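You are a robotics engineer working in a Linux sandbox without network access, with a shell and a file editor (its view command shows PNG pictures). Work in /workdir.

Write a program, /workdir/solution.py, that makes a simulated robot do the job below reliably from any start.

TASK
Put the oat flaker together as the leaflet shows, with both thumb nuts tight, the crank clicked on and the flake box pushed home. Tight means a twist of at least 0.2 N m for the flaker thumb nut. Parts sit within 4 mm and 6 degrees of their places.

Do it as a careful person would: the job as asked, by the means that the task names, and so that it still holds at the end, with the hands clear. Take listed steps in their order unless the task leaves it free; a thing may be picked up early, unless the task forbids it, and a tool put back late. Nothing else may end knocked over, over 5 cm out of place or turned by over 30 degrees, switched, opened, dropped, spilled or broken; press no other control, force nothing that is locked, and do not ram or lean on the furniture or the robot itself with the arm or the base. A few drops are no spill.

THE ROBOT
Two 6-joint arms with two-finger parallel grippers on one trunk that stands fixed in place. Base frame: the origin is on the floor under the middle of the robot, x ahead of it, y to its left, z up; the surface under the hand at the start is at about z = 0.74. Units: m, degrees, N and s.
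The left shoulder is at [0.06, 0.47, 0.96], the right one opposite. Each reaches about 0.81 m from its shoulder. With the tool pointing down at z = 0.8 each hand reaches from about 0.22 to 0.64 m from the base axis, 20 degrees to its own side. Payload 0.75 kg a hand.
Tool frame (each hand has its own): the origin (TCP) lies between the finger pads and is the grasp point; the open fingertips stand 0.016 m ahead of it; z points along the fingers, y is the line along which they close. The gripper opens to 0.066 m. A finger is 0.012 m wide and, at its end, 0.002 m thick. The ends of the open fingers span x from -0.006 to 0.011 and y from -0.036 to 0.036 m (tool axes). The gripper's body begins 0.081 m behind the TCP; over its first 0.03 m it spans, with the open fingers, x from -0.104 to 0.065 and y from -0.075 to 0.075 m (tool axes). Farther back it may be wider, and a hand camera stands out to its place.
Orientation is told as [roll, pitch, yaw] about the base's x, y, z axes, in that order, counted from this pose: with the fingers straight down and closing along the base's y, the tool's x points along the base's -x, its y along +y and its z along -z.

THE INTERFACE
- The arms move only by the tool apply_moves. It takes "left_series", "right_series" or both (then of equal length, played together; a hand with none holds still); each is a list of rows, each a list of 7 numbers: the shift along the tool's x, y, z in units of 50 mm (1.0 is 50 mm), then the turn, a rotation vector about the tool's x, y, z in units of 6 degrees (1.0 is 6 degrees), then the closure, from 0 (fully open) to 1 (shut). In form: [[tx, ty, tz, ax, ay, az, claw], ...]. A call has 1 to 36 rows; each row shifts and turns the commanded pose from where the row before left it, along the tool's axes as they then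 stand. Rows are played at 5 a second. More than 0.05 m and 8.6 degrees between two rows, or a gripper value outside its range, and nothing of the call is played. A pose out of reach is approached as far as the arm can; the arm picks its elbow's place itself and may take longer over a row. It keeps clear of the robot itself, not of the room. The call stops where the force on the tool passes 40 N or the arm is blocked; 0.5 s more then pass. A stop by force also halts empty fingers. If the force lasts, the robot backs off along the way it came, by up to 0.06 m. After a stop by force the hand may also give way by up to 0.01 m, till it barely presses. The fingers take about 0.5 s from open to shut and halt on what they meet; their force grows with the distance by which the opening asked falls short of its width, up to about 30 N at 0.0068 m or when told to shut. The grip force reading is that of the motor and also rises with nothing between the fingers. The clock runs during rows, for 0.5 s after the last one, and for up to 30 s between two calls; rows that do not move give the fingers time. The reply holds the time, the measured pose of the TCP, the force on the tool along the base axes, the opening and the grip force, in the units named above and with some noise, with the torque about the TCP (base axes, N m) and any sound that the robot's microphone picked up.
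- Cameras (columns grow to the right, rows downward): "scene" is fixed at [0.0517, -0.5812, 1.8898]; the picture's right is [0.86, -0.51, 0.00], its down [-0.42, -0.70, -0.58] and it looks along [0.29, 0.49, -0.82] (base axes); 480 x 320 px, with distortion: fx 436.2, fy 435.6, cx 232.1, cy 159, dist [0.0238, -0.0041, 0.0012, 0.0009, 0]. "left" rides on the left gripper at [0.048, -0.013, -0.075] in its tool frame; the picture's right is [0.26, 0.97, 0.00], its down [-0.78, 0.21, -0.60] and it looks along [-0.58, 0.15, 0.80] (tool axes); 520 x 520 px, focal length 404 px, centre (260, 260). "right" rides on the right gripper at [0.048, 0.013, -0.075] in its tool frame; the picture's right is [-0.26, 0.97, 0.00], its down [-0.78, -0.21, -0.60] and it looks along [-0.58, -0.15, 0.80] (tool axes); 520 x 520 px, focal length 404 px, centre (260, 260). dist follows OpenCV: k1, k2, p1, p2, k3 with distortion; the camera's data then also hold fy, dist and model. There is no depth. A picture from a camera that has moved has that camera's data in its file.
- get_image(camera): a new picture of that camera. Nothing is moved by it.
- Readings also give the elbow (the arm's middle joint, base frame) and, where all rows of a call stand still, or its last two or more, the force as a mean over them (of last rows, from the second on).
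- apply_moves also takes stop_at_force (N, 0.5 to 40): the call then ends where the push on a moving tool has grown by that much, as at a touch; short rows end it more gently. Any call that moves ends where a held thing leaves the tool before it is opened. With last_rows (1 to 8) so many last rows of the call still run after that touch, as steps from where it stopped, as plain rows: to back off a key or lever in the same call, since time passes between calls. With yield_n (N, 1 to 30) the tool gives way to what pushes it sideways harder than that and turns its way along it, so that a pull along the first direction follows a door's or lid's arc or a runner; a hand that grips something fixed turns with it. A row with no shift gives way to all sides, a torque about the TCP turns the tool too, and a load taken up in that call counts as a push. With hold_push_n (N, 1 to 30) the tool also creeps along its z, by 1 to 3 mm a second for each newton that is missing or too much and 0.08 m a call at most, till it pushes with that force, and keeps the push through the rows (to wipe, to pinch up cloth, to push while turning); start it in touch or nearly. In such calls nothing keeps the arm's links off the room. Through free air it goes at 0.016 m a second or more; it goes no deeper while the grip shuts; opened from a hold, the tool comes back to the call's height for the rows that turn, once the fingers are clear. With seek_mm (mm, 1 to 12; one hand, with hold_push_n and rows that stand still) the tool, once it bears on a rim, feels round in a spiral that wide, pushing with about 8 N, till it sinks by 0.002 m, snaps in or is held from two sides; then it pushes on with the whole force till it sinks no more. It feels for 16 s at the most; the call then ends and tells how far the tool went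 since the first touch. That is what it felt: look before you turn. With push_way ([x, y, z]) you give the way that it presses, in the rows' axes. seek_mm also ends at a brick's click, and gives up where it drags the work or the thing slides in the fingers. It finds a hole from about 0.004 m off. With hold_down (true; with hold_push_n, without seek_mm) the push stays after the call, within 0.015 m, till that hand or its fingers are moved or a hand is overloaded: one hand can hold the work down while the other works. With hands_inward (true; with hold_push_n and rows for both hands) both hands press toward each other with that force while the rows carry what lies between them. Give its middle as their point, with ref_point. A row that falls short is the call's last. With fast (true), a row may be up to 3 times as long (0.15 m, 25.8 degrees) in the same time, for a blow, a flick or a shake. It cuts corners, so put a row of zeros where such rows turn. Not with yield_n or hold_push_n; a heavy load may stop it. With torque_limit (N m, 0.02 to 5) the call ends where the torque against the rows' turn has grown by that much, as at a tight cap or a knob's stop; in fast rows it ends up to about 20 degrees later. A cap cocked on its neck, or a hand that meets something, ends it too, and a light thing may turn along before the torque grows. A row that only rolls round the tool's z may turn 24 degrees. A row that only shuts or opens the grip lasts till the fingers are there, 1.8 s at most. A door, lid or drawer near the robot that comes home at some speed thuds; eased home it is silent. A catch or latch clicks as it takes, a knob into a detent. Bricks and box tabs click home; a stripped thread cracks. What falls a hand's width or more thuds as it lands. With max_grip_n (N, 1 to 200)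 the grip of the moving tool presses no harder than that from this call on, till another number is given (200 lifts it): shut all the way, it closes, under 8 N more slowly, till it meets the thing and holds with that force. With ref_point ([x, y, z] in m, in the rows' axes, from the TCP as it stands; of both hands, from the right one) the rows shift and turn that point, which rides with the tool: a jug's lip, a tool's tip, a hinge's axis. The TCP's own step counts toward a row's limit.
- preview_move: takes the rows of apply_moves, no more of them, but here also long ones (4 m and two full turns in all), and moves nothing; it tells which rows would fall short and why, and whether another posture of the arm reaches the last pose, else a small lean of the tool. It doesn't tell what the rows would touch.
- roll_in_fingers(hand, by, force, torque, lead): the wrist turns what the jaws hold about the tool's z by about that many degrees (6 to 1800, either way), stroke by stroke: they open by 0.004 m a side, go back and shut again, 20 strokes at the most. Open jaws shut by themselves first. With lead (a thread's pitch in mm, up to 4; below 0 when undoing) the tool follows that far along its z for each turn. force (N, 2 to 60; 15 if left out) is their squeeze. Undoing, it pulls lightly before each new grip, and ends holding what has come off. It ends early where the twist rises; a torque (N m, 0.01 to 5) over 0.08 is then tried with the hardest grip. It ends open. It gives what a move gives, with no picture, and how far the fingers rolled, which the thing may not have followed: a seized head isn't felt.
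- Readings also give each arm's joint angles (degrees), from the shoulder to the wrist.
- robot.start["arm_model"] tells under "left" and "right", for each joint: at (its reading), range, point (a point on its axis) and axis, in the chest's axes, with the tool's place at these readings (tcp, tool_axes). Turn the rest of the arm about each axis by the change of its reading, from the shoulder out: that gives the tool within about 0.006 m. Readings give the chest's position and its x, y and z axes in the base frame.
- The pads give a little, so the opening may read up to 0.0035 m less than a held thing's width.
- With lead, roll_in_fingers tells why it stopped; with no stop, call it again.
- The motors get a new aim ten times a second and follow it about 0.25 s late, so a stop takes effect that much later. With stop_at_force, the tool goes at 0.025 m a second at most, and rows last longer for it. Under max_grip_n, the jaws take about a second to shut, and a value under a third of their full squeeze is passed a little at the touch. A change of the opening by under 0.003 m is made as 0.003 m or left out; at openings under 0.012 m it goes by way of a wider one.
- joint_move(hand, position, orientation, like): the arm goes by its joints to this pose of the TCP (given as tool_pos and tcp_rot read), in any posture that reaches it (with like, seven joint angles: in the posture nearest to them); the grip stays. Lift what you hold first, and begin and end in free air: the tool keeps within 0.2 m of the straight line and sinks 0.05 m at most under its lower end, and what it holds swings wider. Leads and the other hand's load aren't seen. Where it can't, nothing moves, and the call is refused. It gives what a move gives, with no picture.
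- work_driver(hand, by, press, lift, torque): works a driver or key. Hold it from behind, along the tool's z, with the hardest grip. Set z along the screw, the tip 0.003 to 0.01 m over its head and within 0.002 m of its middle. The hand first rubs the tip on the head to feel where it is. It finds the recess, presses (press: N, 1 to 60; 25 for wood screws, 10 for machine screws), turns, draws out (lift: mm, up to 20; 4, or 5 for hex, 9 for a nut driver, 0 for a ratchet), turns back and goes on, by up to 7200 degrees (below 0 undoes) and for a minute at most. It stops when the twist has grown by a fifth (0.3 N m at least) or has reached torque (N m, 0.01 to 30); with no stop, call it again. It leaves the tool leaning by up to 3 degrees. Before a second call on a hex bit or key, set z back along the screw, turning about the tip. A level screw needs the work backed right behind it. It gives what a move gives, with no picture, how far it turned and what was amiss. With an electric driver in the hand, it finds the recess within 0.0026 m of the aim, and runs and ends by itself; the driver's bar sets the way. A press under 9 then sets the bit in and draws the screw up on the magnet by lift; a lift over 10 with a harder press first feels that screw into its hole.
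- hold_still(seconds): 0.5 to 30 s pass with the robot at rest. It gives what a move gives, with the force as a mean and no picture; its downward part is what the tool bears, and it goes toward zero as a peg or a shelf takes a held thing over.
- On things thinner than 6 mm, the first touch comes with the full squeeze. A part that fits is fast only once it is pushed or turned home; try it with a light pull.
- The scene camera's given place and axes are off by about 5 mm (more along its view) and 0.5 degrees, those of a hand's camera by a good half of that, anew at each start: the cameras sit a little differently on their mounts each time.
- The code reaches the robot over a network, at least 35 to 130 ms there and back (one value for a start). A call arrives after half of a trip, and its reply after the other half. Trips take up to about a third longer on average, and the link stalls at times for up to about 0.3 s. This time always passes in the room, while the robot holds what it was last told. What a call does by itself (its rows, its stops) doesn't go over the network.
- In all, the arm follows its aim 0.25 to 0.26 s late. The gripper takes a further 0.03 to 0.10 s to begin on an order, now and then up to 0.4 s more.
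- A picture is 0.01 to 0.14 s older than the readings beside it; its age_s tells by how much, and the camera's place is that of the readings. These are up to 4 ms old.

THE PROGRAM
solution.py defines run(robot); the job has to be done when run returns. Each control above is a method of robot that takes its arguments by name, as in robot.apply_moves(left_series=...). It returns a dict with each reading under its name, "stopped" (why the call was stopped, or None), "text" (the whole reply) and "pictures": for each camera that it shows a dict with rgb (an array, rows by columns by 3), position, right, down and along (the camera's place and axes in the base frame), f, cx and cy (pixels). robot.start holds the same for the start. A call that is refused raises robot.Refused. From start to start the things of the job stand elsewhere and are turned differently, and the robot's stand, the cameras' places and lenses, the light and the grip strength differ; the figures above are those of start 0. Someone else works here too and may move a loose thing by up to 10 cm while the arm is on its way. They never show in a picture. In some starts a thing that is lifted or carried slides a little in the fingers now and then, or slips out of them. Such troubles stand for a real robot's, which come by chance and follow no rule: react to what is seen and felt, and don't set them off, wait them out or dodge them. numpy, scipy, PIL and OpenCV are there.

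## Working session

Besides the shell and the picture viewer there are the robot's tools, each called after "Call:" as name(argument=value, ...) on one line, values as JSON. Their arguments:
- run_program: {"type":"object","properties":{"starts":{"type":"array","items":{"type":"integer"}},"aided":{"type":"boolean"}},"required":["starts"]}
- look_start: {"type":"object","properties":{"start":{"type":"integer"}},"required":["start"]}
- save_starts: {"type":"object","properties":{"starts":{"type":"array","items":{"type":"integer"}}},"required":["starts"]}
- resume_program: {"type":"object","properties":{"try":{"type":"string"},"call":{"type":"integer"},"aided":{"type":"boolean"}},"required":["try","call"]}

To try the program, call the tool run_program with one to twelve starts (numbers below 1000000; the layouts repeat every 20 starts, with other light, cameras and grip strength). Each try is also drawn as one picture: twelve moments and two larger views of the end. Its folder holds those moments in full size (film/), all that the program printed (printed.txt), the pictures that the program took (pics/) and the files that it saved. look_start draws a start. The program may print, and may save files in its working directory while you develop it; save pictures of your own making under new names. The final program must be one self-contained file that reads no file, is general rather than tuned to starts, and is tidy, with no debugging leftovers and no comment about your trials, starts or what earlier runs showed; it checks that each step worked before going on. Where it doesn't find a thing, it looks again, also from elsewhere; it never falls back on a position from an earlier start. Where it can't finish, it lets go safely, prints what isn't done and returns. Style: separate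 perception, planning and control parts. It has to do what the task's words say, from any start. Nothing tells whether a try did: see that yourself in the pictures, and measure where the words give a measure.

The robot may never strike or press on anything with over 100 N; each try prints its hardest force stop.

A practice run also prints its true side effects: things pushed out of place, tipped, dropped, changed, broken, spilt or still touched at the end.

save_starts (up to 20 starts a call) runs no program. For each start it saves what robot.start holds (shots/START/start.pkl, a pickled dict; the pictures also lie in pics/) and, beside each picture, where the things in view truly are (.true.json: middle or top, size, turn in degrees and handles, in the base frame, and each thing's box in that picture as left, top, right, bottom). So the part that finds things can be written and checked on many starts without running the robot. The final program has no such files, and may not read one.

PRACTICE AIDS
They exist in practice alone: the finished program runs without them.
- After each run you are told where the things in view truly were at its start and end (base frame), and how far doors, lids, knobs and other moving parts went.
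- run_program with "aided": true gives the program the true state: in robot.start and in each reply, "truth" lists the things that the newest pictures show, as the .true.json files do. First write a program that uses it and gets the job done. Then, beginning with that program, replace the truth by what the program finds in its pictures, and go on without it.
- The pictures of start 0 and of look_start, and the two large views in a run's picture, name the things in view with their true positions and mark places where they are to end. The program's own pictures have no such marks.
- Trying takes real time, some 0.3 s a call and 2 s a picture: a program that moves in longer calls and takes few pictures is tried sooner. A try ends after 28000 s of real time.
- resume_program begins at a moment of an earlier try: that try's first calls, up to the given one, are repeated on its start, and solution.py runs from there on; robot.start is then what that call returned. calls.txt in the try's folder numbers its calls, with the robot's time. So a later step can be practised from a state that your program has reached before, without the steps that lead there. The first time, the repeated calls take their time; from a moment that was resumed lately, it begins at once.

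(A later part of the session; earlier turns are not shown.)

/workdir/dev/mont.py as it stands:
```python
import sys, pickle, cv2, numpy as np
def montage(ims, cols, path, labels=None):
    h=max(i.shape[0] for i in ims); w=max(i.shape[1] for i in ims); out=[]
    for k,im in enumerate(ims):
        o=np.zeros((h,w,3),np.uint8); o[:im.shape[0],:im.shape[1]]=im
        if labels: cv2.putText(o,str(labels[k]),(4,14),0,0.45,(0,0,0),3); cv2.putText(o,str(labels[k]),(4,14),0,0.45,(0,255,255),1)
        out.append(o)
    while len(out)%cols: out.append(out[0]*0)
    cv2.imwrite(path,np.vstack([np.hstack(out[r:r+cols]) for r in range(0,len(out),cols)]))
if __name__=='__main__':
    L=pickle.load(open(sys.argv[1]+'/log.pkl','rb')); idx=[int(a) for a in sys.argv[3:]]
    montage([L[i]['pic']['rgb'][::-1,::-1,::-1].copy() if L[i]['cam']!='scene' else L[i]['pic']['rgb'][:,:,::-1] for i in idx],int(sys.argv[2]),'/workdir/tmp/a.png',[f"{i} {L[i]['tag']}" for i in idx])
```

```bash
cd /workdir && cat src/f_planning.py src/g_control.py
```

```text
# ======================================================================================
# Planning
# ======================================================================================

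class Trouble(Exception):
    """A step did not work out."""


def raised(tool, height):
    return shifted(tool, EZ * max(0.0, height - tool[2, 3]))


def level_path(arm, start, end, height):
    """Joint positions from start to end on which the tool stays above a height."""
    count = 2 + int(np.abs(np.degrees(end - start) / (3.5, 4, 5, 8, 7, 7)).max())
    path = np.linspace(start, end, count + 1)[1:]
    for joints in path[:-1]:
        lifted = arm.joints_for(arm.chain.drawn_in(raised(arm.chain.tool(joints), height), 8))
        joints[:3] = lifted[:3]
    return list(path)


def fewest_joints(motion, wish):
    """A joint step for a small correction. Each joint that moves lands a little off, so few are used."""
    scatter = np.linalg.norm(motion, axis=0) * np.radians((0.06, 0.15, 0.15, 0.12, 0.15, 0.12))
    best = np.inf, None
    for count in range(1, 7):
        for used in map(list, itertools.combinations(range(6), count)):
            step = np.zeros(6)
            step[used] = np.linalg.lstsq(motion[:, used], wish, rcond=1e-2)[0]
            cost = ((motion @ step - wish) ** 2).sum() + 0.5 * (scatter[used] ** 2).sum()
            best = min(best, (cost, step), key=lambda entry: entry[0])
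    return best[1]


def viewpoint(arm, point, distance, yaw, tilt, lowest):
    """A reachable tool pose, turned about as wished, from which the camera looks at a point."""
    options = []
    for more_yaw, more_tilt, farther in itertools.product(range(-60, 61, 15), range(-20, 31, 10), (0, 0.04, 0.1, 0.2)):
        rotation = leaning(yaw + more_yaw, tilt + more_tilt)
        tool = pose(rotation, point - rotation @ carry(arm.eye.mount, EZ * (distance + farther)))
        options.append((abs(more_yaw) + 1.5 * abs(more_tilt) + 400 * farther, tool))
    for _, tool in sorted(options, key=lambda option: option[0]):
        if tool[2, 3] > lowest and tool[0, 3] > 0.2 and arm.margin(tool, 1) > 3:
            return tool
    raise Trouble(f"the {arm.side} camera cannot be brought to look at {np.round(point, 2)}")


NEAREST = 0.425  # Nearer to the trunk than this, the frame would leave no room to slide the box in.


def work_spot(frame, table, shoulders):
    """Where to slide the frame, over bare table, so that both arms reach it well."""
    footprint = np.array(list(itertools.product(np.linspace(-0.076, 0.06, 24), np.linspace(-0.09, 0.09, 30))))
    footprint = footprint @ frame[:2, :2].T + frame[:2, 3]
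    options = []
    for way in np.radians(np.arange(95, 266, 5)):
        for length in np.arange(0, 0.25, 0.004):
            shift = length * np.array([np.cos(way), np.sin(way)])
            covered = (np.abs((footprint + shift - frame[:2, 3]) @ frame[:2, :2]) < (0.08, 0.094)).all(1)
            if length and (frame[0, 3] + shift[0] < NEAREST or not (covered | table.is_bare(footprint + shift)).all()):
                break
            reach = max(np.linalg.norm(frame[:2, 3] + shift - shoulder[:2]) for shoulder in shoulders)
            options.append((max(reach, 0.55) + 0.03 * length, *shift))
    return shifted(frame, (*min(options)[1:], 0))


Plan = namedtuple("Plan", "grip twin bend")
BACK_OFF = 0.045


@cache
def hand(gap):
    return Shape(hand_solids(gap))


def opening(grip, room=22 * MM):
    return min(FULL_GAP, grip.width + room)


def withdrawn(tool, distance=BACK_OFF):
    return shifted(tool, -distance * tool[:3, 2])


def strain(arm, tools, bend):
    """A cost that grows as any of the tool poses nears the arm's limits."""
    margin = min(arm.margin(tool, bend) for tool in tools)
    return max(0.0, 10 - margin) ** 2 / 2 if margin > -2 else np.inf


def crowding(room):
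    """A cost that grows as the hand comes close to other things."""
    return 3 * max(0.0, 5 - room / MM) ** 2


def plan_transfer(arm, kind, place, around, target, approach, flaker, floor):
    """The grip that suits both picking a part up among other things and bringing it to its target."""
    options = []
    for grip, bend in itertools.product(kind.grips, (1, -1)):
        pick = place @ grip.tool
        cost = grip.cost + 0.3 * angle_between(pick[:3, 2], -EZ) + strain(arm, (pick, withdrawn(pick)), bend)
        for twin in kind.twins if cost < np.inf else ():
            put = target @ twin @ grip.tool
            if put[2, 2] < -0.45:
                more = 0.3 * angle_between(put[:3, 2], -EZ) + strain(arm, (put, shifted(put, -approach)), bend)
                options.append((cost + more + 10 * (bend < 0) + 8 * put[0, 0], Plan(grip, twin, bend), pick, put))

    @cache
    def crowded(entries, gap, picking):
        tool = np.reshape(entries, (4, 4))
        return (crowding(clearance(hand(gap), tool, [*(around if picking else [flaker]), TRUNK]))
                + crowding(carry(tool, hand(gap).corners)[:, 2].min() - floor + 2 * MM))

    best = np.inf, None
    for cost, plan, pick, put in sorted(options, key=lambda option: option[0]):
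        if cost >= best[0]:
            break
        cost += crowded(tuple(pick.round(5).flat), opening(plan.grip), True)
        cost += crowded(tuple(put.round(5).flat), opening(plan.grip, 8 * MM), False)
        best = min(best, (cost, plan), key=lambda entry: entry[0])
    if best[1] is None:
        raise Trouble(f"no way to hold the {kind.shape.name} was found")
    _p = best[1]; _a, _b = place @ _p.grip.tool, target @ _p.twin @ _p.grip.tool; print(f'plan {kind.shape.name} cost {best[0]:.0f} bend {_p.bend} pick z', _a[:3, 2], 'x', _a[:3, 0], f'm{arm.margin(_a, _p.bend):.0f} put z', _b[:3, 2], 'x', _b[:3, 0], f'm{arm.margin(_b, _p.bend):.0f} room {1000 * clearance(hand(opening(_p.grip, 8 * MM)), _b, [flaker]):.1f}')  #DBG
    return best[1]


def plan_pull(arm, frame, spot):
    """A grip on the front edge of the cheek that leads on the way to the spot."""
    side = -1 if heading(frame[:, 3] - spot[:, 3]) + 5 * heading(frame[:, 0]) > 0 else 1
    options = []
    for grip, bend in itertools.product(grips((-34, 37 * side, 42), 0, 18.1, (0,), range(45, 66, 5), best_tilt=55), (1, -1)):
        tools = withdrawn(frame @ grip.tool, 0.06), frame @ grip.tool, spot @ grip.tool
        room = clearance(hand(opening(grip)), grip.tool, [(FRAME, SAME)])
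        options.append((grip.cost + strain(arm, tools, bend) + crowding(room) + 10 * (bend < 0), Plan(grip, SAME, bend)))
    cost, plan = min(options, key=lambda option: option[0])
    if cost == np.inf:
        raise Trouble("the frame is out of reach")
    return plan
# ======================================================================================
# Control
# ======================================================================================

ROW_SHIFT, ROW_TURN, ROWS_PER_CALL = 0.05, 6.0, 36
MOST_LEAD = np.radians(6)
LEARNING = np.array([0.15, 0.35, 0.15, 0.15, 0.15, 0.15])


class Arm:
    """Moves one arm to true tool poses, allowing for its joint offsets and friction."""

    def __init__(self, robot, side):
        self.robot, self.side = robot, side
        self.read = self.chain = Chain(robot.start["arm_model"][side], robot.start["chest position"])
        self.note(robot.start)
        self.eye = Eye(robot.start["pictures"][side], self.read.tool(self.read.modelled))
        self.lags = np.radians([(-0.1, 0.2, 0.1, -0.1, -0.1, -0.1), (0.1, 1.9, 0.8, 0.2, 0.3, 0.2)])
        self.aim, self.aim_known, self.claw = self.joints - self.lags.mean(0), False, 0.0

    def note(self, reply):
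        rotation = Rotation.from_euler("xyz", reply[self.side + "_tcp_rot"], degrees=True).as_matrix() @ TOOL_DOWN
        self.joints = self.read.polished(self.read.from_readings(reply[self.side + "_joint angles"]),
                                         pose(rotation, reply[self.side + "_tool_pos"]))
        self.gap = reply[self.side + "_finger_gap"]
        self.force, self.moment = np.array(reply[self.side + "_ft_force"]), np.array(reply[self.side + "_moment"])
        self.reply = reply

    @property
    def tool(self):
        return self.chain.tool(self.joints)

    @property
    def bend(self):
        return 1 if self.joints[4] >= 0 else -1

    def joints_for(self, tool, bend=None):
        return self.chain.solve(tool, bend or self.bend)

    def margin(self, tool, bend=None):
        return self.chain.margin(self.joints_for(tool, bend))

    def look(self):
        shot = self.robot.get_image(camera=self.side)["pictures"][self.side]
        self.joints = self.read.polished(self.joints, self.eye.read_tool(shot))
        return self.eye.picture(shot, self.tool, self.gap)

    def play(self, aims, **options):
        """Sends the motors through joint aims, a row or more each. Tells whether all rows were played."""
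        rows, passed = [], [self.aim]
        for aim in aims:
            start = passed[-1]
            step = difference(self.read.tool(aim), self.read.tool(start))
            count = 1 + int(max(np.linalg.norm(step[:3]) / 0.045, np.degrees(np.linalg.norm(step[3:])) / 8,
                                np.degrees(np.abs(aim - start).max()) / 15))
            for between in np.linspace(start, aim, count + 1)[1:]:
                row = inverse(self.read.tool(passed[-1])) @ self.read.tool(between)
                rows.append(np.r_[row[:3, 3] / ROW_SHIFT, np.degrees(turn_vector(row)) / ROW_TURN, self.claw].tolist())
                passed.append(between)
        for first in range(0, len(rows), ROWS_PER_CALL):
            self.note(self.robot.apply_moves(**{self.side + "_series": rows[first:first + ROWS_PER_CALL]}, **options))
            if self.reply["stopped"] or "out of reach" in self.reply["text"]:
                self.forget_aim()
                return False
        self.aim = passed[-1]
        return True

    def forget_aim(self):
        self.aim, self.aim_known = self.joints.copy(), False

    def jump(self, aim):
        """Goes to a joint aim by the robot's own planner, which also makes the aim known again."""
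        tool = self.read.tool(aim)
        angles = Rotation.from_matrix(tool[:3, :3] @ TOOL_DOWN).as_euler("xyz", degrees=True)
        self.note(self.robot.joint_move(hand=self.side, position=tool[:3, 3].tolist(), orientation=angles.tolist(),
                                        like=self.read.to_readings(aim)))
        self.aim, self.aim_known = aim, True
        if self.reply["stopped"]:
            self.forget_aim()

    def follow(self, path, free=True, **options):
        """Runs through joint positions, aiming past each by what the joints trail. In free air that is learnt."""
        reached, ways, aims = self.joints, np.zeros(6), []
        slack = np.radians(0.15)
        lag = np.clip(self.joints - self.aim, self.lags[0] - slack, self.lags[1] + slack)
        for joints in path:
            moves = np.abs(joints - reached) > np.radians(0.04)
            ways = np.where(moves, np.sign(joints - reached), ways)
            reached = np.where(moves, joints, reached)
            aims.append(reached - np.select([ways > 0, ways < 0], self.lags, lag))
        if not self.play(aims + aims[-1:], **options):
            return False
        if free:
            surprise = np.clip(self.joints - reached, -np.radians(1), np.radians(1))
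            self.lags += LEARNING * surprise * [ways > 0, ways < 0]
            self.lags = np.where(self.lags[0] > self.lags[1], self.lags.mean(0), self.lags)
        return True

    def glide(self, goal, pace=0.02, **options):
        """Moves the tool along a straight line, easing in at its end."""
        start = self.tool
        step = difference(goal, start)
        count = 1 + int(max(np.linalg.norm(step[:3]) / pace, np.linalg.norm(step[3:]) / np.radians(6)))
        shares = np.r_[np.arange(1, count), count - 0.4, count - 0.1, count] / count
        return self.follow([self.joints_for(self.chain.drawn_in(nudged(start, step * share), 8)) for share in shares],
                           **options)

    def settle(self, goal, tolerance=1.0 * MM, point=(0, 0, 0), way=None, tries=6):
        """Corrects the pose until a point of the tool is within tolerance; along the given way less is asked."""
        for _ in range(tries):
            miss = carry(goal, point) - carry(self.tool, point)
            if way is not None:
                miss -= 0.7 * (miss @ way) * way
            if np.linalg.norm(miss) < tolerance and np.linalg.norm(difference(goal, self.tool)[3:]) < np.radians(0.8):
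                return True
            motion = self.chain.jacobian(self.joints, carry(self.tool, point)) / spread(1, 0.8)[:, None]
            wish = np.r_[miss, difference(goal, self.tool)[3:]] / spread(1, 0.8)
            self.follow([self.joints + fewest_joints(motion, wish)])
        return False

    def travel(self, goal, height, bend=None):
        """Goes up to a height of the tool, across and down to the goal."""
        bend = bend or self.bend
        if self.tool[2, 3] < height - 0.01:
            self.glide(self.chain.drawn_in(raised(self.tool, height)), 0.03)
        above = self.joints_for(self.chain.drawn_in(raised(goal, height)), bend)
        if bend != self.bend:
            self.jump(above - self.lags[1])
        else:
            if not self.aim_known:
                self.jump(self.aim)
            self.follow(level_path(self, self.joints, above, height))
        if np.linalg.norm(goal[:3, 3] - self.tool[:3, 3]) > 0.008:
            self.glide(goal, 0.03)

    def open(self, gap=FULL_GAP):
        self.claw = float(np.clip(1 - gap / FULL_GAP, 0, 1))
        self.play([self.aim])

    def shut(self):
        self.open(0.0)

    def relax(self):
        """Takes the strain off whatever the hand is pressing on."""
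        self.play([self.joints - self.lags.mean(0)] * 2)

    def force_to(self, goal, gain=0.8):
        """Adds what the joints still lack to their aims, so that they bear harder toward the goal."""
        aim = self.aim + gain * (self.joints_for(self.chain.drawn_in(goal, 8)) - self.joints)
        return self.play([np.clip(aim, self.joints - MOST_LEAD, self.joints + MOST_LEAD)])

    def drag(self, shift):
        """Slides what the hand grips over the table, bearing part of its weight. Gives the shift that was made."""
        start, way, length = self.tool, unit(shift), np.linalg.norm(shift)
        for stroke in range(50):
            gone = (self.tool[:3, 3] - start[:3, 3]) @ way
            if gone > length - 3 * MM or self.gap < 5 * MM:
                break
            lift = 5 * MM if self.force[2] > -10 else 0.0
            lead = 0.015 if stroke > 5 or not lift else 0.0
            self.force_to(shifted(start, way * min(length, gone + lead) + lift * EZ))
        print('  dragged', stroke, (self.tool[:3, 3] - start[:3, 3]) * 1000, self.force, self.gap)  #DBG
        self.relax()
        return self.tool[:3, 3] - start[:3, 3]
```

```bash
cd /workdir && cat src/h_bench.py src/i_job.py; cat dev/debug.py dev/res.py build.py tr.sh
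```

```text
# ======================================================================================
# Keeping track of the bench
# ======================================================================================

TABLE_HEIGHT = 0.74
FRAME_VIEWS = [(30, 0, 0.3), (75, -20, 0.26), (50, 20, 0.32), (0, -25, 0.26), (-35, 5, 0.3), (10, 20, 0.34)]
FRAME_SPOTS = [(0.5, 0.05), (0.5, -0.05), (0.5, 0.2), (0.5, -0.2), (0.38, 0.05), (0.62, -0.05)]
PART_SPOTS = [(0.52, 0.27), (0.45, 0.42), (0.42, 0.2), (0.64, 0.2), (0.62, 0.42), (0.56, 0.04), (0.45, 0.58)]
ANYWHERE = firmness(spread((50, 50, 2.5), (0.5, 0.5, 10)))
NEARBY = firmness(spread((5, 5, 2), (0.5, 0.5, 5)))

Loose = namedtuple("Loose", "kind place merit")


def on_table(points):
    return (points[..., 0] > 0.15) & (points[..., 0] < 0.8) & (np.abs(points[..., 1]) < 0.75)


def middle(part):
    return carry(part.place, part.kind.shape.middle)


class Bench:
    """What is known of the things on the table, and the looks that keep it up to date."""

    def __init__(self, arms):
        self.arms = self.left, self.right = arms
        self.frame, self.table, self.readings = None, None, []
        self.flaker, self.fitted, self.loose = FRAME, [], []

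    def note_fitted(self, shape, seat):
        self.fitted.append((shape, seat))
        self.flaker = joined([(FRAME, SAME), *self.fitted], "flaker")

    def other(self, arm):
        return self.right if arm is self.left else self.left

    @property
    def safe_height(self):
        return TABLE_HEIGHT + self.flaker.corners[:, 2].max() + 0.06

    def park(self, arm):
        rest = pose(leaning(0, 0), (0.33, 0.9 * arm.chain.shoulder[1], self.safe_height + 0.04))
        if np.linalg.norm(arm.tool[:3, 3] - rest[:3, 3]) > 0.08:
            arm.travel(rest, self.safe_height, 1)

    def look_at(self, arm, point, distance, yaw=0.0, tilt=0.0):
        """A picture of a point; the yaw counts outward from the direction in which the arm reaches for it."""
        yaw = yaw * np.sign(arm.chain.shoulder[1]) + heading(point - arm.chain.shoulder)
        arm.travel(viewpoint(arm, point, distance, yaw, tilt, self.safe_height), self.safe_height, 1)
        return arm.look()

    def find_mounts(self):
        for arm in self.arms:
            shots = [arm.robot.start["pictures"][arm.side]]
            arm.travel(pose(leaning(0, 0), (0.4, 0.7 * arm.chain.shoulder[1], 1.03)), self.safe_height, 1)
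            shots.append(arm.look().shot)
            self.park(arm)
            arm.eye.find_mount(shots + [arm.look().shot], arm.gap)

    def find_frame(self):
        """Looks about for the frame; gives the arm that saw it."""
        lies = [flat_pose(0, 0, TABLE_HEIGHT, yaw) for yaw in range(-72, 73, 12)]
        for x, y in FRAME_SPOTS:
            arm = self.left if y > 0 else self.right
            self.park(self.other(arm))
            picture = self.look_at(arm, np.array([x, y, TABLE_HEIGHT + 0.05]), 0.38, 35, -5)
            found = picture.search(self.flaker, lies, firmness(spread((50, 50, 20), (4, 4, 10))), on_table)
            if found and found[0].quality > 0.45 and found[0].support > 80:
                self.frame = found[0].place
                return arm
        raise Trouble("the frame was not found")

    def study_frame(self, arm, stand, views):
        """Sights the frame from several sides and calibrates the arm on it; gives the joints and pictures."""
        self.park(self.other(arm))
        taken = []
        for yaw, tilt, distance in views:
            picture = self.look_at(arm, carry(self.frame, (0, 0, 0.06)), distance, yaw, tilt)
            taken.append((arm.joints, picture.shot))
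            known = sum(reading.arm is arm for reading in self.readings)
            sighting = picture.track(FRAME, self.frame, firmness(spread(20, 4) if known < 3 else spread(10, 2)))
            if sighting.quality > 0.45 and sighting.support > 80:
                self.readings.append(Reading(arm, arm.joints, picture.camera, sighting, stand))
                chains, places = calibrate(self.arms, self.readings, TABLE_HEIGHT)
                self.frame = places[stand]
                for each in self.arms:
                    each.chain = chains[each]
        return taken

    def map_table(self, arm, taken):
        for yaw in (20, 70):
            shot = self.look_at(arm, carry(self.frame, (-0.14, -0.4 * self.frame[1, 3], 0)), 0.4, yaw, -30).shot
            taken.append((arm.joints, shot))
        pictures = [arm.eye.picture(shot, arm.chain.tool(joints), FULL_GAP) for joints, shot in taken]
        self.table = TableMap(pictures, FRAME, self.frame)

    def sight_frame(self, picture, others=(), doubt=spread((4, 4, 3), (0.6, 0.6, 1.5))):
        """The frame's pose as this picture has it, which also makes up for what is left of the arm's errors."""
        sighting = picture.track(self.flaker, self.frame, firmness(doubt, pivot=0.1 * EZ), others)
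        if sighting.quality < 0.35 or sighting.support < 40:
            raise Trouble("the frame is not where it was")
        top = carry(sighting.place, 0.1 * EZ)
        self.frame = flat_pose(*top[:2], self.frame[2, 3], heading(sighting.place[:, 0]))
        return sighting.place

    def survey(self, picture, kinds):
        """Notes the loose parts that a picture shows. Gives them, and the doubtful matches."""
        flaker, found, doubtful = [(self.flaker, self.frame)], [], []
        covered = picture.silhouette(flaker)
        for kind in kinds:
            sightings = picture.search(kind.shape, lies(kind, self.frame[2, 3] + 3 * MM), ANYWHERE,
                                       lambda points: on_table(points) & (sample(covered, picture.pixels(points)) == 0),
                                       flaker)
            sightings += [picture.track(kind.shape, part.place, NEARBY, flaker)
                          for part in self.loose if part.kind is kind]
            for sighting in sightings:
                if picture.convinces(kind, sighting, ANYWHERE, flaker):
                    found.append(Loose(kind, sighting.place, merit(sighting)))
                elif sighting.quality > 0.45:
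                    doubtful.append(Loose(kind, sighting.place, merit(sighting)))
        known, self.loose = self.loose, []
        for part in sorted(found, key=lambda part: -part.merit) + known:
            if self.vacant(part):
                self.loose.append(part)
        print('loose', [(p.kind.shape.name, np.round(p.place[:3, 3] * 1000).astype(int).tolist()) for p in self.loose if any(p is f for f in found)])  #DBG
        return [part for part in self.loose if any(part is new for new in found)], list(filter(self.vacant, doubtful))

    def vacant(self, part):
        return all(np.linalg.norm(middle(part) - middle(other)) > 0.024 for other in self.loose)

    def find(self, kind):
        """Looks for a loose part, first where it was last seen and then all over the table."""
        first = 1 if kind.side == "left" else -1
        spots = [middle(part)[:2] for part in self.loose if part.kind is kind]
        spots += [(x, y * side) for side in (first, -first) for x, y in PART_SPOTS]
        missing = {step.kind.shape: step.kind for step in LEAFLET[len(self.fitted):]}.values()
        for (yaw, distance), (x, y) in itertools.product(((15, 0.36), (-45, 0.3)), spots):
            arm = self.left if y + 0.1 * first > 0 else self.right
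            kinds = [each for each in missing if each is kind or each.side == arm.side]
            self.park(self.other(arm))
            for more_yaw in (0, -25):
                picture = self.look_at(arm, np.array([x, y, TABLE_HEIGHT]), distance, yaw + more_yaw, -10)
                found, doubtful = ([part for part in parts if part.kind is kind] for parts in self.survey(picture, kinds))
                if found:
                    return found[0]
                if not doubtful:
                    break
                x, y, _ = middle(max(doubtful, key=lambda part: part.merit))
        raise Trouble(f"the {kind.shape.name} was not found")

    def forget(self, part):
        self.loose = [other for other in self.loose if other is not part]

    def around(self, part):
        """The bodies that a hand must keep clear of at a loose part."""
        return [(self.flaker, self.frame)] + [(other.kind.shape, other.place) for other in self.loose if other is not part]
# ======================================================================================
# The job
# ======================================================================================

class Load:
    """A part in a hand."""

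    def __init__(self, arm, kind, plan, place):
        self.arm, self.kind, self.plan = arm, kind, plan
        self.held = inverse(arm.tool) @ place
        self.held[1, 3] = inverse(plan.grip.tool)[1, 3]

    @property
    def body(self):
        return self.kind.shape, self.arm.tool @ self.held

    def tool_for(self, place):
        return place @ self.plan.twin @ inverse(self.held)

    def check(self):
        if abs(self.arm.gap - self.plan.grip.width) > 5 * MM:
            raise Trouble(f"the {self.kind.shape.name} is not in the fingers")

    def sight(self, picture, others=()):
        """Measures anew how the part lies in the fingers."""
        self.check()
        shape, place = self.body
        tool = self.arm.tool
        prior = firmness(spread((3, 0.5, 3), (1.5, 6, 1.5)), tool, carry(tool, PINCH) - place[:3, 3])
        sighting = picture.track(shape, place, prior, others)
        if sighting.quality > 0.3:
            self.held = inverse(tool) @ sighting.place
        print('  held', difference(self.held, inverse(self.plan.grip.tool)) / spread(1, 1), 'gap', self.arm.gap)  #DBG


class Job:
    def __init__(self, robot):
        self.arms = self.left, self.right = Arm(robot, "left"), Arm(robot, "right")
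        self.bench = Bench(self.arms)

    def get_ready(self):
        """Calibrates the cameras and arms and draws the frame to where both hands reach it."""
        bench = self.bench
        bench.find_mounts()
        arm = bench.find_frame()
        bench.map_table(arm, bench.study_frame(arm, 0, FRAME_VIEWS))
        spot = work_spot(bench.frame, bench.table, [each.chain.shoulder for each in self.arms])
        for _ in range(3):
            if np.linalg.norm(spot[:3, 3] - bench.frame[:3, 3]) > 0.025:
                self.pull_frame(arm, shifted(bench.frame, spot[:3, 3] - bench.frame[:3, 3]))
        bench.study_frame(arm, 1, FRAME_VIEWS[1:4])
        bench.study_frame(bench.other(arm), 1, FRAME_VIEWS)

    def pull_frame(self, arm, spot):
        bench = self.bench
        grip, _, bend = plan_pull(arm, bench.frame, spot)
        print('pull', bench.frame[:3, 3] * 1000, spot[:3, 3] * 1000, grip.tool[:3, 3] * 1000, grip.tool[:3, 2], bend)  #DBG
        shift = spot[:3, 3] - bench.frame[:3, 3]
        arm.travel(withdrawn(bench.frame @ grip.tool, 0.06), bench.safe_height, bend)
        hold = bench.sight_frame(arm.look()) @ grip.tool
        arm.open(opening(grip))
        arm.glide(hold, 0.012)
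        arm.settle(hold, 2 * MM, tries=2)
        arm.shut()
        if abs(arm.gap - grip.width) < 4 * MM:
            bench.frame = shifted(bench.frame, arm.drag(shift) * (1, 1, 0))
        arm.open(opening(grip))
        arm.glide(withdrawn(arm.tool, 0.06))
        arm.open()
        bench.sight_frame(arm.look(), doubt=spread((10, 10, 3), (0.7, 0.7, 8)))

    def pick(self, step):
        """Finds the part of a step and lifts it."""
        bench, kind = self.bench, step.kind
        part = bench.find(kind)
        arm = self.left if kind.side == "left" else self.right
        plan = plan_transfer(arm, kind, part.place, bench.around(part), bench.frame @ step.seat,
                             bench.frame[:3, :3] @ step.way * step.clear, (bench.flaker, bench.frame), bench.frame[2, 3])
        bench.park(bench.other(arm))
        arm.open(opening(plan.grip))
        arm.travel(withdrawn(part.place @ plan.grip.tool, 0.07), bench.safe_height, plan.bend)
        place = part.place
        for distance, doubt in ((0.035, 5), (0, 2)):
            picture = arm.look()
            prior = firmness(spread((doubt, doubt, 2), (0.5, 0.5, doubt)))
            sighting = picture.track(kind.shape, place, prior, bench.around(part))
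            if sighting.quality < 0.35:
                raise Trouble(f"the {kind.shape.name} is no longer where it was")
            place = sighting.place
            arm.glide(withdrawn(place @ plan.grip.tool, distance), 0.008)
        arm.settle(place @ plan.grip.tool, 1.5 * MM, PINCH, tries=3)
        print('  at grip', difference(arm.tool, place @ plan.grip.tool) / spread(1, 1))  #DBG
        arm.shut()
        load = Load(arm, kind, plan, place)
        load.check()
        arm.glide(shifted(arm.tool, 0.05 * EZ), 0.01)
        load.sight(arm.look())
        bench.forget(part)
        return load

    def line_up(self, load, step):
        """Carries a part to just before its fit; gives the frame as seen from there."""
        bench, arm = self.bench, load.arm
        goal = load.tool_for(bench.frame @ shifted(step.seat, -step.way * (step.clear + 0.015)))
        hanging = goal[2, 3] - carry(goal @ load.held, load.kind.shape.corners)[:, 2].min()
        arm.travel(goal, bench.safe_height + hanging - 0.02)
        for distance in (step.entry + 5 * MM, step.entry + 3 * MM):
            picture = arm.look()
            load.sight(picture, [(bench.flaker, bench.frame)])
            frame = bench.sight_frame(picture, [load.body])
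            goal = load.tool_for(frame @ shifted(step.seat, -step.way * distance))
            if distance > step.entry + 4 * MM:
                arm.glide(goal, 0.006)
        arm.settle(goal, 0.7 * MM, load.held[:3, 3], frame[:3, :3] @ step.way)
        print('  lined up', difference(arm.tool @ load.held, goal @ load.held) / spread(1, 1))  #DBG
        return frame

    def insert(self, load, step, frame):
        arm, goal, way = load.arm, load.tool_for(frame @ step.seat), frame[:3, :3] @ step.way
        before = np.inf
        while True:
            left = (goal[:3, 3] - arm.tool[:3, 3]) @ way
            print('  insert', difference(arm.tool @ load.held, goal @ load.held) / spread(1, 1), arm.force)  #DBG
            if left < 0 or left > before - 0.7 * MM:
                return left
            before = left
            arm.glide(shifted(goal, -way * max(left - 7 * MM, -2 * MM)), 0.002, free=False)

    def fit(self, step):
        load = self.pick(step)
        arm = load.arm
        frame = self.line_up(load, step)
        self.insert(load, step, frame)
        picture = arm.look(); load.sight(picture, [(self.bench.flaker, frame)]); _f = self.bench.sight_frame(picture, [load.body]); print('  seated', difference(inverse(_f) @ load.body[1], step.seat @ load.plan.twin) / spread(1, 1))  #DBG
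        arm.open(opening(load.plan.grip, 8 * MM))
        arm.glide(withdrawn(arm.tool, 0.06), 0.01)
        arm.open()
        self.bench.note_fitted(step.kind.shape, step.seat)
        self.bench.sight_frame(arm.look())

    def assemble(self):
        if not self.bench.readings:
            self.get_ready()
        for step in LEAFLET[len(self.bench.fitted):5]:
            self.fit(step)


def run(robot):
    Job(robot).assemble()
# ---- development only ----
import pickle, os, time, traceback
np.set_printoptions(precision=2,suppress=True,linewidth=220)
_LOG=open('trace.txt','w'); _PICS=[]; _CALLS=[]; _print=print; _JOB=[]
def print(*a):
    _print(f'[{_BASE+len(_CALLS)}]',*a,file=_LOG,flush=True)
class _Rec:
    def __init__(s,r): s._r=r; s.start=r.start; s.Refused=r.Refused
    def __getattr__(s,name):
        def call(**kw):
            try: r=getattr(s._r,name)(**kw)
            except s.Refused as e: print('REFUSED',name,e); raise
            _CALLS.append((name,kw,{k:v for k,v in r.items() if k!='pictures'}))
            extra=[l for l in r.get('text','').split('\n') if l and not l.startswith(('t:','left_','right_','chest','left joints','right joints','stops so far'))]
            if extra and name!='get_image': print('  >>',name,' / '.join(extra)[:400])
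            return r
        return call
def _overlay(pic,items):
    im=(255*(pic.rgb[:,:,::-1]/255.)**.75).astype('uint8').copy()
    for i,(sh,T,oth) in enumerate(items):
        S=pic.usable(pic.outline(sh,T,[*oth,*pic.fingers],5))
        for u in S.pixels: cv2.circle(im,tuple(np.round(u*16).astype(int)),10,[(0,0,255),(255,0,0),(0,255,0),(255,0,255)][i%4],-1,cv2.LINE_AA,4)
    return im[::-1,::-1]
def _name(shape):
    return getattr(shape,'name',None) or f'shape{len(shape.solids)}'
_look=Arm.look
def _dlook(self):
    p=_look(self); p.n=len(_PICS); p.items=[]
    _PICS.append(dict(shot=p.shot,side=self.side,joints=self.joints,tool=self.tool,gap=self.gap,mount=self.eye.mount,black=self.eye.black,offsets=self.chain.offsets,shoulder=self.chain.shoulder,call=_BASE+len(_CALLS),truth=_CALLS[-1][2].get('truth'),fits=[]))
    return p
Arm.look=_dlook
def _note(pic,kind,shape,guess,prior,others,s):
    if not hasattr(pic,'n'): return
    _PICS[pic.n]['fits'].append(dict(kind=kind,name=_name(shape),recipe=shape.recipe,guess=guess,prior=prior,others=[(o.recipe,T) for o,T in others],result=tuple(s) if s else None))
    if not s: print(f'  pic{pic.n} {kind} {_name(shape)} none'); return
    d=difference(s.place,guess)/spread(1,1) if kind=='track' else ''
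    print(f'  pic{pic.n} {kind} {_name(shape)} q{s.quality:.2f} s{s.support:.0f} at',np.round(s.place[:3,3]*1000,1),f'{heading(s.place[:,0]):.1f}',np.round(d,1) if kind=='track' else '')
    pic.items.append((shape,s.place,others)); os.makedirs('ov',exist_ok=True); cv2.imwrite(f'ov/{pic.n}.jpg',_overlay(pic,pic.items))
_track=Picture.track; _search=Picture.search
def _dtrack(self,shape,guess,prior,others=()):
    s=_track(self,shape,guess,prior,others); _note(self,'track',shape,guess,prior,others,s); return s
def _dsearch(self,shape,lies,prior,allowed,others=()):
    r=_search(self,shape,lies,prior,allowed,others); _note(self,'search',shape,lies,prior,others,r[0] if r else None); return r
Picture.track=_dtrack; Picture.search=_dsearch
import io
_RESUME=None; _BASE=0
def _consts():
    d={k:v for k,v in globals().items() if isinstance(v,(Shape,Kind)) or (isinstance(v,type) and v.__module__==Shape.__module__)}
    d.update({f'{k}.shape':v.shape for k,v in list(d.items()) if isinstance(v,Kind)}); d.update({f'step{i}':s for i,s in enumerate(LEAFLET)})
    return d
def _save(obj,tag):
    ids={id(v):k for k,v in _consts().items()}
    class P(pickle.Pickler):
        def persistent_id(s,o): return 'robot' if isinstance(o,_Rec) else ids.get(id(o))
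    with open(f'ck_{_BASE+len(_CALLS)}.pkl','wb') as f: P(f).dump(obj)
    print('CHECKPOINT',tag)
def _restore(data,robot):
    c=_consts(); c['robot']=robot
    class U(pickle.Unpickler):
        def persistent_load(s,k): return c[k]
    return U(io.BytesIO(data)).load()
_fit=Job.fit; _pick=Job.pick; _PENDING=[]
def _dfit(self,step,*a):
    if not _PENDING: _save((self,None),'fit '+step.kind.shape.name)
    return _fit(self,step,*a)
def _dpick(self,step,*a):
    if _PENDING: return _PENDING.pop()
    load=_pick(self,step,*a); _save((self,load),'holding'); return load
Job.fit=_dfit; Job.pick=_dpick
_run0=run
def _run(robot):
    if not _RESUME: return _run0(robot)
    job,load=_restore(_RESUME,robot)
    if load: _PENDING.append(load)
    r=robot.hold_still(seconds=0.5)
    for a in job.arms:
        old=a.tool; a.note(r); print('resume drift',difference(a.tool,old)/spread(1,1),a.gap)
    if 'experiment' in globals(): return experiment(job,load)
    Job.__init__=lambda s,r: s.__dict__.update(job.__dict__)
    _run0(robot)
def run(robot):
    t=time.time()
    try: _run(_Rec(robot))
    except Exception: print(traceback.format_exc()); _print(traceback.format_exc().splitlines()[-1])
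    finally:
        _print(f'real {time.time()-t:.0f}s cpu {time.process_time():.0f}s pics {len(_PICS)}')
        for p in _PICS: p['shot']={**p['shot'],'rgb':cv2.imencode('.png',p['shot']['rgb'])[1]}
        pickle.dump(dict(start=robot.start,pics=_PICS,calls=_CALLS),open('log.pkl','wb'))
import sys,glob
sys.path.insert(0,'/workdir'); from build import source
f=glob.glob(f'/workdir/runs/{sys.argv[1]}/ck_{sys.argv[2]}.pkl')[0]
import base64,zlib
s=source(False,[f'/workdir/dev/{a}.py' for a in sys.argv[3:]]+['/workdir/dev/debug.py'])
s+=f"\nimport base64,zlib\n_BASE={sys.argv[2]}; _RESUME=zlib.decompress(base64.b64decode({base64.b64encode(zlib.compress(open(f,'rb').read()))!r}))\n"
open('/workdir/solution.py','w').write(s); print(len(s))
import sys,glob,re
def source(final=False,extra=()):
    s=''.join(open(f).read().rstrip('\n')+'\n\n\n' for f in sorted(glob.glob('/workdir/src/*.py')))
    s=re.sub(r'\n{4,}','\n\n\n',s).rstrip('\n')+'\n'
    if final: return ''.join(l for l in s.splitlines(True) if '#DBG' not in l)
    return s+''.join('\n\n'+open(f).read() for f in extra)
if __name__=='__main__':
    final='final' in sys.argv
    open('/workdir/solution.py','w').write(source(final,[] if final else [f'/workdir/dev/{a}.py' for a in sys.argv[1:]]+['/workdir/dev/debug.py']))
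#!/bin/bash
# tr.sh RUN from to [grep-v pattern]
grep "^\[" /workdir/runs/$1/trace.txt | awk -F'[][]' -v a=$2 -v b=$3 '$2>=a && $2<=b' | grep -v "search${4:+\|$4}" | tr -s ' ' | sed 's/\[ /[/g; s/ \]/]/g' | cut -c1-${W:-200}
```

```bash
cd /workdir && cat dev/ex8.py dev/lib.py dev/ed.py; ls runs/020_start15 runs/018_start15 | head -60; ./tr.sh 020_start15 0 1000 | tail -20
```

```text
def experiment(job,load):
    bench,arm,step=job.bench,load.arm,LEAFLET[4]
    frame=bench.frame
    def at(d,off=(0,0,0)): return load.tool_for(frame @ flat_pose(off[0]*MM,off[1]*MM,0,off[2]) @ shifted(step.seat, -step.way * d))
    arm.travel(at(.05,(-75,0,0)), bench.safe_height + .01)
    picture = arm.look(); load.sight(picture)
    try: frame = bench.sight_frame(picture, [load.body])
    except Trouble: pass
    arm.glide(at(.04))
    wit=bench.other(arm)
    def witness(pic):
        f=pic.track(bench.flaker,bench.frame,firmness(spread(4,1)),[load.body,(hand(round(arm.gap,3)),arm.tool)]).place
        c=pic.track(load.kind.shape,f@inverse(frame)@load.body[1],firmness(spread(2,1)),[(bench.flaker,f),(hand(round(arm.gap,3)),arm.tool)]).place
        print('  WIT',difference(inverse(f)@c,step.seat@load.plan.twin)/spread(1,1),'own',difference(inverse(frame)@load.body[1],step.seat@load.plan.twin)/spread(1,1),arm.force)
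    wit.travel(viewpoint(wit,carry(frame,(0,0,.125)),.27,60,25,.88),bench.safe_height); witness(wit.look())
    for off in ((0,0,0),(2,0,0),(0,-2.5,0),(-2,2,0),(1,1,1.5)):
        goal=at(step.entry+4*MM,off); print('OFFSET',off)
        arm.glide(at(step.entry+15*MM,off),.005); arm.glide(goal,.004); arm.settle(goal,.7*MM,load.held[:3,3],-EZ,tries=3); witness(wit.look())
        t=arm.reply['t']
        arm.play([arm.aim]*5,hold_push_n=4,seek_mm=5,push_way=(arm.tool[:3,:3].T@-EZ).tolist())
        print('  took',arm.reply['t']-t); load.sight(arm.look()); witness(wit.look())
        arm.play([arm.aim]*2); print('  after zero rows',difference(inverse(frame)@load.body[1],step.seat@load.plan.twin)/spread(1,1),arm.force)
        arm.jump(arm.joints-arm.lags.mean(0))
        arm.glide(shifted(arm.tool,EZ*(at(step.entry+12*MM)[2,3]-arm.tool[2,3])),.004,free=False); load.sight(arm.look())
import os; os.environ['OPENBLAS_NUM_THREADS']='1'
import sys,pickle,json,time,glob
for _f in sorted(glob.glob('/workdir/src/*.py')): exec(compile(open(_f).read(),_f,'exec'))
from mont import montage
np.set_printoptions(precision=2,suppress=True,linewidth=200)
def overlay(pic,items,k=1.0):
    im=cv2.resize((255*(pic.rgb[:,:,::-1]/255.)**.75).astype('uint8'),None,fx=k,fy=k,interpolation=cv2.INTER_CUBIC if k>1 else cv2.INTER_AREA)
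    for i,(sh,T) in enumerate(items):
        S=pic.usable(pic.outline(sh,T,items[:i]+items[i+1:]+pic.fingers,4/k))
        for u,w in zip(S.pixels,S.weights): cv2.circle(im,tuple(np.round(((u+.5)*k-.5)*16).astype(int)),10,(0,0,255) if w==1 else (255,0,0),-1,cv2.LINE_AA,4)
    return im[::-1,::-1].copy()
def load(run):
    L=pickle.load(open(glob.glob(f'/workdir/runs/{run}/log.pkl')[0],'rb'))
    for p in L['pics']: p['shot']['rgb']=cv2.imdecode(p['shot']['rgb'],1)
    return L
def read_tool(r,s): return pose(Rotation.from_euler("xyz", r[s+"_tcp_rot"], degrees=True).as_matrix() @ TOOL_DOWN,r[s+'_tool_pos'])
def picture(p): return Picture(p['shot'],p['tool']@p['mount'],p['black'],(Shape(finger_solids(p['gap'])),p['tool']))
def commanded(L,s):
    C=None
    for i,(n,kw,r) in enumerate(L['calls']):
        if n=='joint_move' and kw['hand']==s: C=pose(Rotation.from_euler("xyz",kw['orientation'],degrees=True).as_matrix()@TOOL_DOWN,kw['position'])
        elif n=='apply_moves' and s+'_series' in kw and C is not None:
            for row in kw[s+'_series']: C=C@pose(turn(np.radians(row[3:6])*6),np.array(row[:3])*.05)
        else: continue
        yield i+1,C,r
        if r['stopped']: C=read_tool(r,s)
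def edit(p,*pairs):
    p='/workdir/'+(p if '/' in p else 'src/'+p); s=open(p).read()
    for a,b in zip(pairs[::2],pairs[1::2]):
        if isinstance(a,tuple): i=s.index(a[0]); j=s.index(a[1],i+1) if a[1] else len(s); s=s[:i]+b+s[j:]
        else: assert s.count(a)==1,(a,s.count(a)); s=s.replace(a,b)
    open(p,'w').write(s)
runs/018_start15:
calls.txt
ck_106.pkl
ck_125.pkl
ck_139.pkl
ck_158.pkl
ck_172.pkl
ck_193.pkl
ck_207.pkl
ck_226.pkl
ck_239.pkl
ck_74.pkl
film
film.png
log.pkl
ov
pics
printed.txt
solution.py
trace.txt

runs/020_start15:
calls.txt
film
film.png
log.pkl
ov
pics
printed.txt
solution.py
trace.txt
[294] pic16 track flaker q0.61 s296 at [430.1 60.5 739.8] 0.5 [-0.8 0.6 -0.5 0.4 0. -0.]
[294] pic16 track cover q0.56 s110 at [430. 59.7 864.1] 0.2 [0.6 -0. 0.4 -0.3 0.2 0.1]
[294] WIT [-0.17 -0.05 -0.19 -0.5 0.22 -0.33] own [-0.81 -0.01 -0.57 -0.19 -0.01 -0.43] [-0.5 0.1 2.5]
[295] after zero rows [-0.97 -0.1 -0.59 -0.22 0.01 -0.46] [-0.2 0.2 6.1]
[298] pic17 track cover q0.64 s357 at [428.9 60.8 903.5] -0.1 [0.1 0. -0.1 0.1 -0.1 0.1]
[298] held [0.66 -0.04 -2.99 0.17 5.71 0.04] gap 0.0454
[298] OFFSET (1, 1, 1.5)
[301] pic18 track flaker q0.58 s364 at [429.9 60.3 740.1] 0.4 [-1. 0.4 -0.2 0.3 0.2 -0.1]
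[301] pic18 track cover q0.59 s128 at [432.6 61.3 899.] 2.1 [0.8 0.4 0.2 -0.2 -0.1 -0.]
[301] WIT [2.25 1.74 34.44 0.03 -0.14 1.67] own [1.46 1.3 34.2 0.23 -0.08 1.69] [5.3 -6.1 -0.8]
[302] >> apply_moves the left tool went since the first touch: [-0.0039, 0.0022, -0.0073] / stopped in row 5 (left hand): it sank and bears again, or is held from two sides; the commanded pose is now 
[302] took 7.800000000000011
[303] pic19 track cover q0.59 s344 at [431.6 62.2 887.3] 2.5 [1.8 -0.1 0.5 -0.4 -7.1 -0.]
[303] held [-1.22 -0.25 -3.2 0.93 -1.41 0.17] gap 0.0454
[304] pic20 track flaker q0.59 s329 at [429.9 60.4 740.2] 0.4 [-1. 0.5 -0.1 0.3 0.1 -0.1]
[304] pic20 track cover q0.61 s134 at [431.3 61.9 887.2] 2.4 [0.3 0. 0.4 -0.3 0.1 0.]
[304] WIT [0.99 2.27 22.55 -2.42 -8.91 1.86] own [0.73 2.27 22.16 -2.16 -8.97 1.79] [-1.2 3.1 -1.4]
[305] after zero rows [0.53 2.33 22.16 -2.12 -8.88 1.8] [-1.8 2.5 -1.4]
[308] pic21 track cover q0.61 s357 at [430.6 63. 904.7] 2.7 [0. 0. -0. 0. -0. 0.]
[308] held [-1.24 -0.24 -3.17 0.92 -1.42 0.14] gap 0.0454
```

View /workdir/start0/pics/000_scene.png

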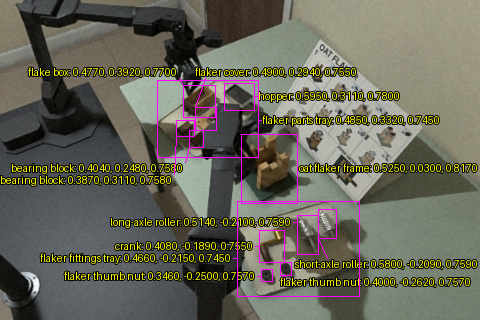

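```bash
cd /workdir && for r in 018_start15 018_start2; do grep -h "lined\|insert\|seated\|plan" runs/$r/trace.txt | tr -s ' ' | sed 's/\[ /[/g; s/ \]/]/g' | cut -c1-170; done
```

```text
[96] plan short roller cost 100 bend 1 pick z [0.1 0.07 -0.99] x [-0.16 -0.98 -0.09] m10 put z [0.82 0.09 -0.57] x [0.08 -1. -0.05] m12 room -0.0
[118] lined up [-4.74 3.92 9.7 1.83 0.14 0.03]
[118] insert [-4.77 3.94 23.7 1.83 0.14 0.03] [-1.2 4.4 10.3]
[119] insert [-4.31 4.03 21.98 0.92 0.29 -0.24] [-7.3 -7.6 5.2]
[120] insert [-3.05 3.95 21.62 1.55 -0.27 -0.31] [-4. 1.3 10.1]
[121] seated [-2.59 2.37 20.66 0.8 -0.03 -1.27]
[128] plan long roller cost 20 bend 1 pick z [0. 0. -1.] x [-0.17 -0.99 -0.] m15 put z [0.87 0.01 -0.5] x [0.01 -1. -0.] m11 room 4.1
[151] lined up [-0.15 -0.24 -5.62 0.42 0.28 0.1]
[151] insert [-0.08 -0.24 8.38 0.42 0.28 0.1] [-1.2 -3.7 -1.8]
[152] insert [-0.09 -1.14 0.64 0.12 0.28 -0.2] [-1.6 -5. 0.2]
[153] insert [0.23 1.18 0.68 -0.08 -0.03 0.19] [-4.5 -7.3 2.7]
[154] seated [-0.55 0.7 -1.17 0.04 -0.06 0.58]
[162] plan bearing block cost 10 bend 1 pick z [-0.17 -0. -0.98] x [0.98 0.01 -0.17] m17 put z [0.17 0. -0.98] x [-0.98 -0.01 -0.17] m11 room 5.4
[184] lined up [-0.57 0.72 -1.82 0.41 0.63 -0.08]
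[184] insert [-0.47 0.74 25.18 0.41 0.63 -0.08] [0.4 0.4 -1.1]
[185] insert [0.12 0.23 17.19 0.16 0.29 0.29] [3.6 -4.7 -0.8]
[186] insert [0.2 -0.15 12.63 -0.02 0.07 0.27] [0.8 -1. -0.4]
[187] insert [-1.31 0.36 2.96 0.07 0.17 -0.09] [-2.4 2.5 0.1]
[188] insert [-0.61 -0.01 -1.35 0.06 0.17 -0.19] [-3.4 3.1 5.3]
[189] seated [-0.33 -0.22 -0.5 -0.21 0.42 -0.18]
[196] plan bearing block cost -8 bend 1 pick z [0. 0. -1.] x [-1. -0.01 -0.] m16 put z [0. 0. -1.] x [-1. -0.01 0.] m18 room 5.1
[215] lined up [0.11 0.67 -0.44 0.46 0.37 0.08]
[215] insert [-0.07 0.62 26.56 0.46 0.37 0.08] [2.8 -2.5 -0.5]
[216] insert [-0.43 -1.04 20.05 -0.04 0.16 -0.34] [2.5 -2.4 0.2]
[217] insert [-0.48 -0.01 12.3 -0.01 -0.06 0.08] [-1.3 1.9 0.1]
[218] insert [-0.25 -0.03 6.62 0.08 0.05 -0.] [-0.1 0.1 4.7]
[219] insert [0.28 0.02 5.77 -0.01 -0.16 -0.01] [-2.8 2.5 11.9]
[220] insert [0.05 -0.18 0.59 -0.02 0.05 -0.1] [-0.5 0.7 2.6]
[221] insert [0.16 -0.24 0.28 -0.12 0.04 -0.01] [-1.9 0.6 9.]
[222] seated [-0.18 -0.75 0.4 -0.99 1. -0.23]
[229] plan cover cost -4 bend 1 pick z [0. 0. -1.] x [-1. -0. -0.] m27 put z [0. 0. -1.] x [-1. -0. 0.] m11 room 11.2
[81] plan short roller cost 12 bend 1 pick z [0.09 0.09 -0.99] x [-0.02 -1. -0.09] m11 put z [0.26 0.08 -0.96] x [-0.01 -1. -0.08] m13 room 5.6
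[105] lined up [-0.29 0.29 -1.35 0.08 0.2 -0.06]
[105] insert [-0.24 0.19 12.65 0.08 0.2 -0.06] [-3.5 -4. -2.8]
[106] insert [-0.11 -1.31 3.22 0.09 0.23 -0.03] [-1.2 -0.5 -2.3]
[107] insert [0.42 0.66 0.6 0.12 -0.09 -0.15] [-3.7 -4.1 0.8]
[108] insert [0.41 1.84 0.27 0.32 -0.27 0.05] [-0.2 -1.4 3.7]
[109] seated [-0. 0.98 -0.57 -0.63 -0.2 -0.16]
[116] plan long roller cost 20 bend 1 pick z [0. 0. -1.] x [-0.03 -1. -0.] m18 put z [0.87 -0.02 -0.5] x [-0.03 -1. -0.] m23 room 4.1
[138] lined up [0.75 -0.19 -3.25 0.02 0.23 -0.07]
[138] insert [0.78 -0.17 10.75 0.02 0.23 -0.07] [-1.5 -2. -2.3]
[139] insert [-0.5 0.23 1.33 0.15 0.26 0.13] [-0.1 1.1 -2.6]
[140] insert [-0.35 0.07 -0.44 0.05 0.07 0.25] [-2.7 -5. 1.]
[141] seated [-0.32 -1.09 -1.22 0.41 0.08 0.77]
[149] plan bearing block cost 53 bend 1 pick z [-0.57 0.02 -0.82] x [0.82 -0.02 -0.57] m11 put z [0.57 -0.01 -0.82] x [-0.82 0.02 -0.57] m9 room 7.2
[171] lined up [-0.09 0.17 -1.59 -0.1 0.17 -0.06]
[171] insert [-0.25 -0.06 25.41 -0.1 0.17 -0.06] [3.7 -6.9 -1.5]
[172] insert [-1.08 -1.33 18.03 -0.12 -0.04 -0.14] [-0.2 0.6 1.1]
[173] insert [-0.67 -0.95 12.45 -0.2 -0.15 0.02] [-2.7 1.5 3.6]
[174] insert [-0.57 -0.81 6.47 -0.51 -0.03 -0.1] [-0.8 0. 1.3]
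[175] insert [-0.55 -0.2 2.28 -0.34 -0.06 0.32] [-3. 2.6 0.9]
[176] insert [-0.56 -1.03 1.18 -0.42 -0.05 0.36] [-5.4 8.8 4.6]
[177] insert [-0.44 -0.95 0.88 -0.28 -0.27 0.38] [-3.9 3.2 8.1]
[178] seated [0.48 -0.95 1.1 -0.33 -1.62 0.12]
[185] plan bearing block cost 4 bend 1 pick z [0.09 -0. -1.] x [-1. 0.02 -0.09] m20 put z [0.09 -0. -1.] x [-1. 0.03 -0.09] m10 room 4.5
[202] lined up [0.05 -0.14 0.69 0.36 0.02 -0.05]
[202] insert [-0.01 -0.11 27.69 0.36 0.02 -0.05] [4.8 -4.7 0.5]
[203] insert [0.17 -0.62 20.45 0.05 -0.23 -0.14] [3.4 -4.8 0.1]
[204] insert [-0.51 -0.18 11.38 -0.02 0.17 0.07] [-2. 0.2 0.3]
[205] insert [0.46 -0.55 6.07 -0.13 0.08 -0.03] [-1.4 2.3 6.]
[206] insert [0.65 -0.66 5.52 -0.16 -0.42 -0.02] [-3.9 5.6 15.5]
[207] seated [-0.35 -1.06 6.47 -0.56 0.24 0.29]
[214] plan cover cost 29 bend 1 pick z [-0. -0.26 -0.97] x [-0.02 -0.97 0.26] m33 put z [-0.01 -0.26 -0.97] x [-0.03 -0.97 0.26] m10 room 11.3
```

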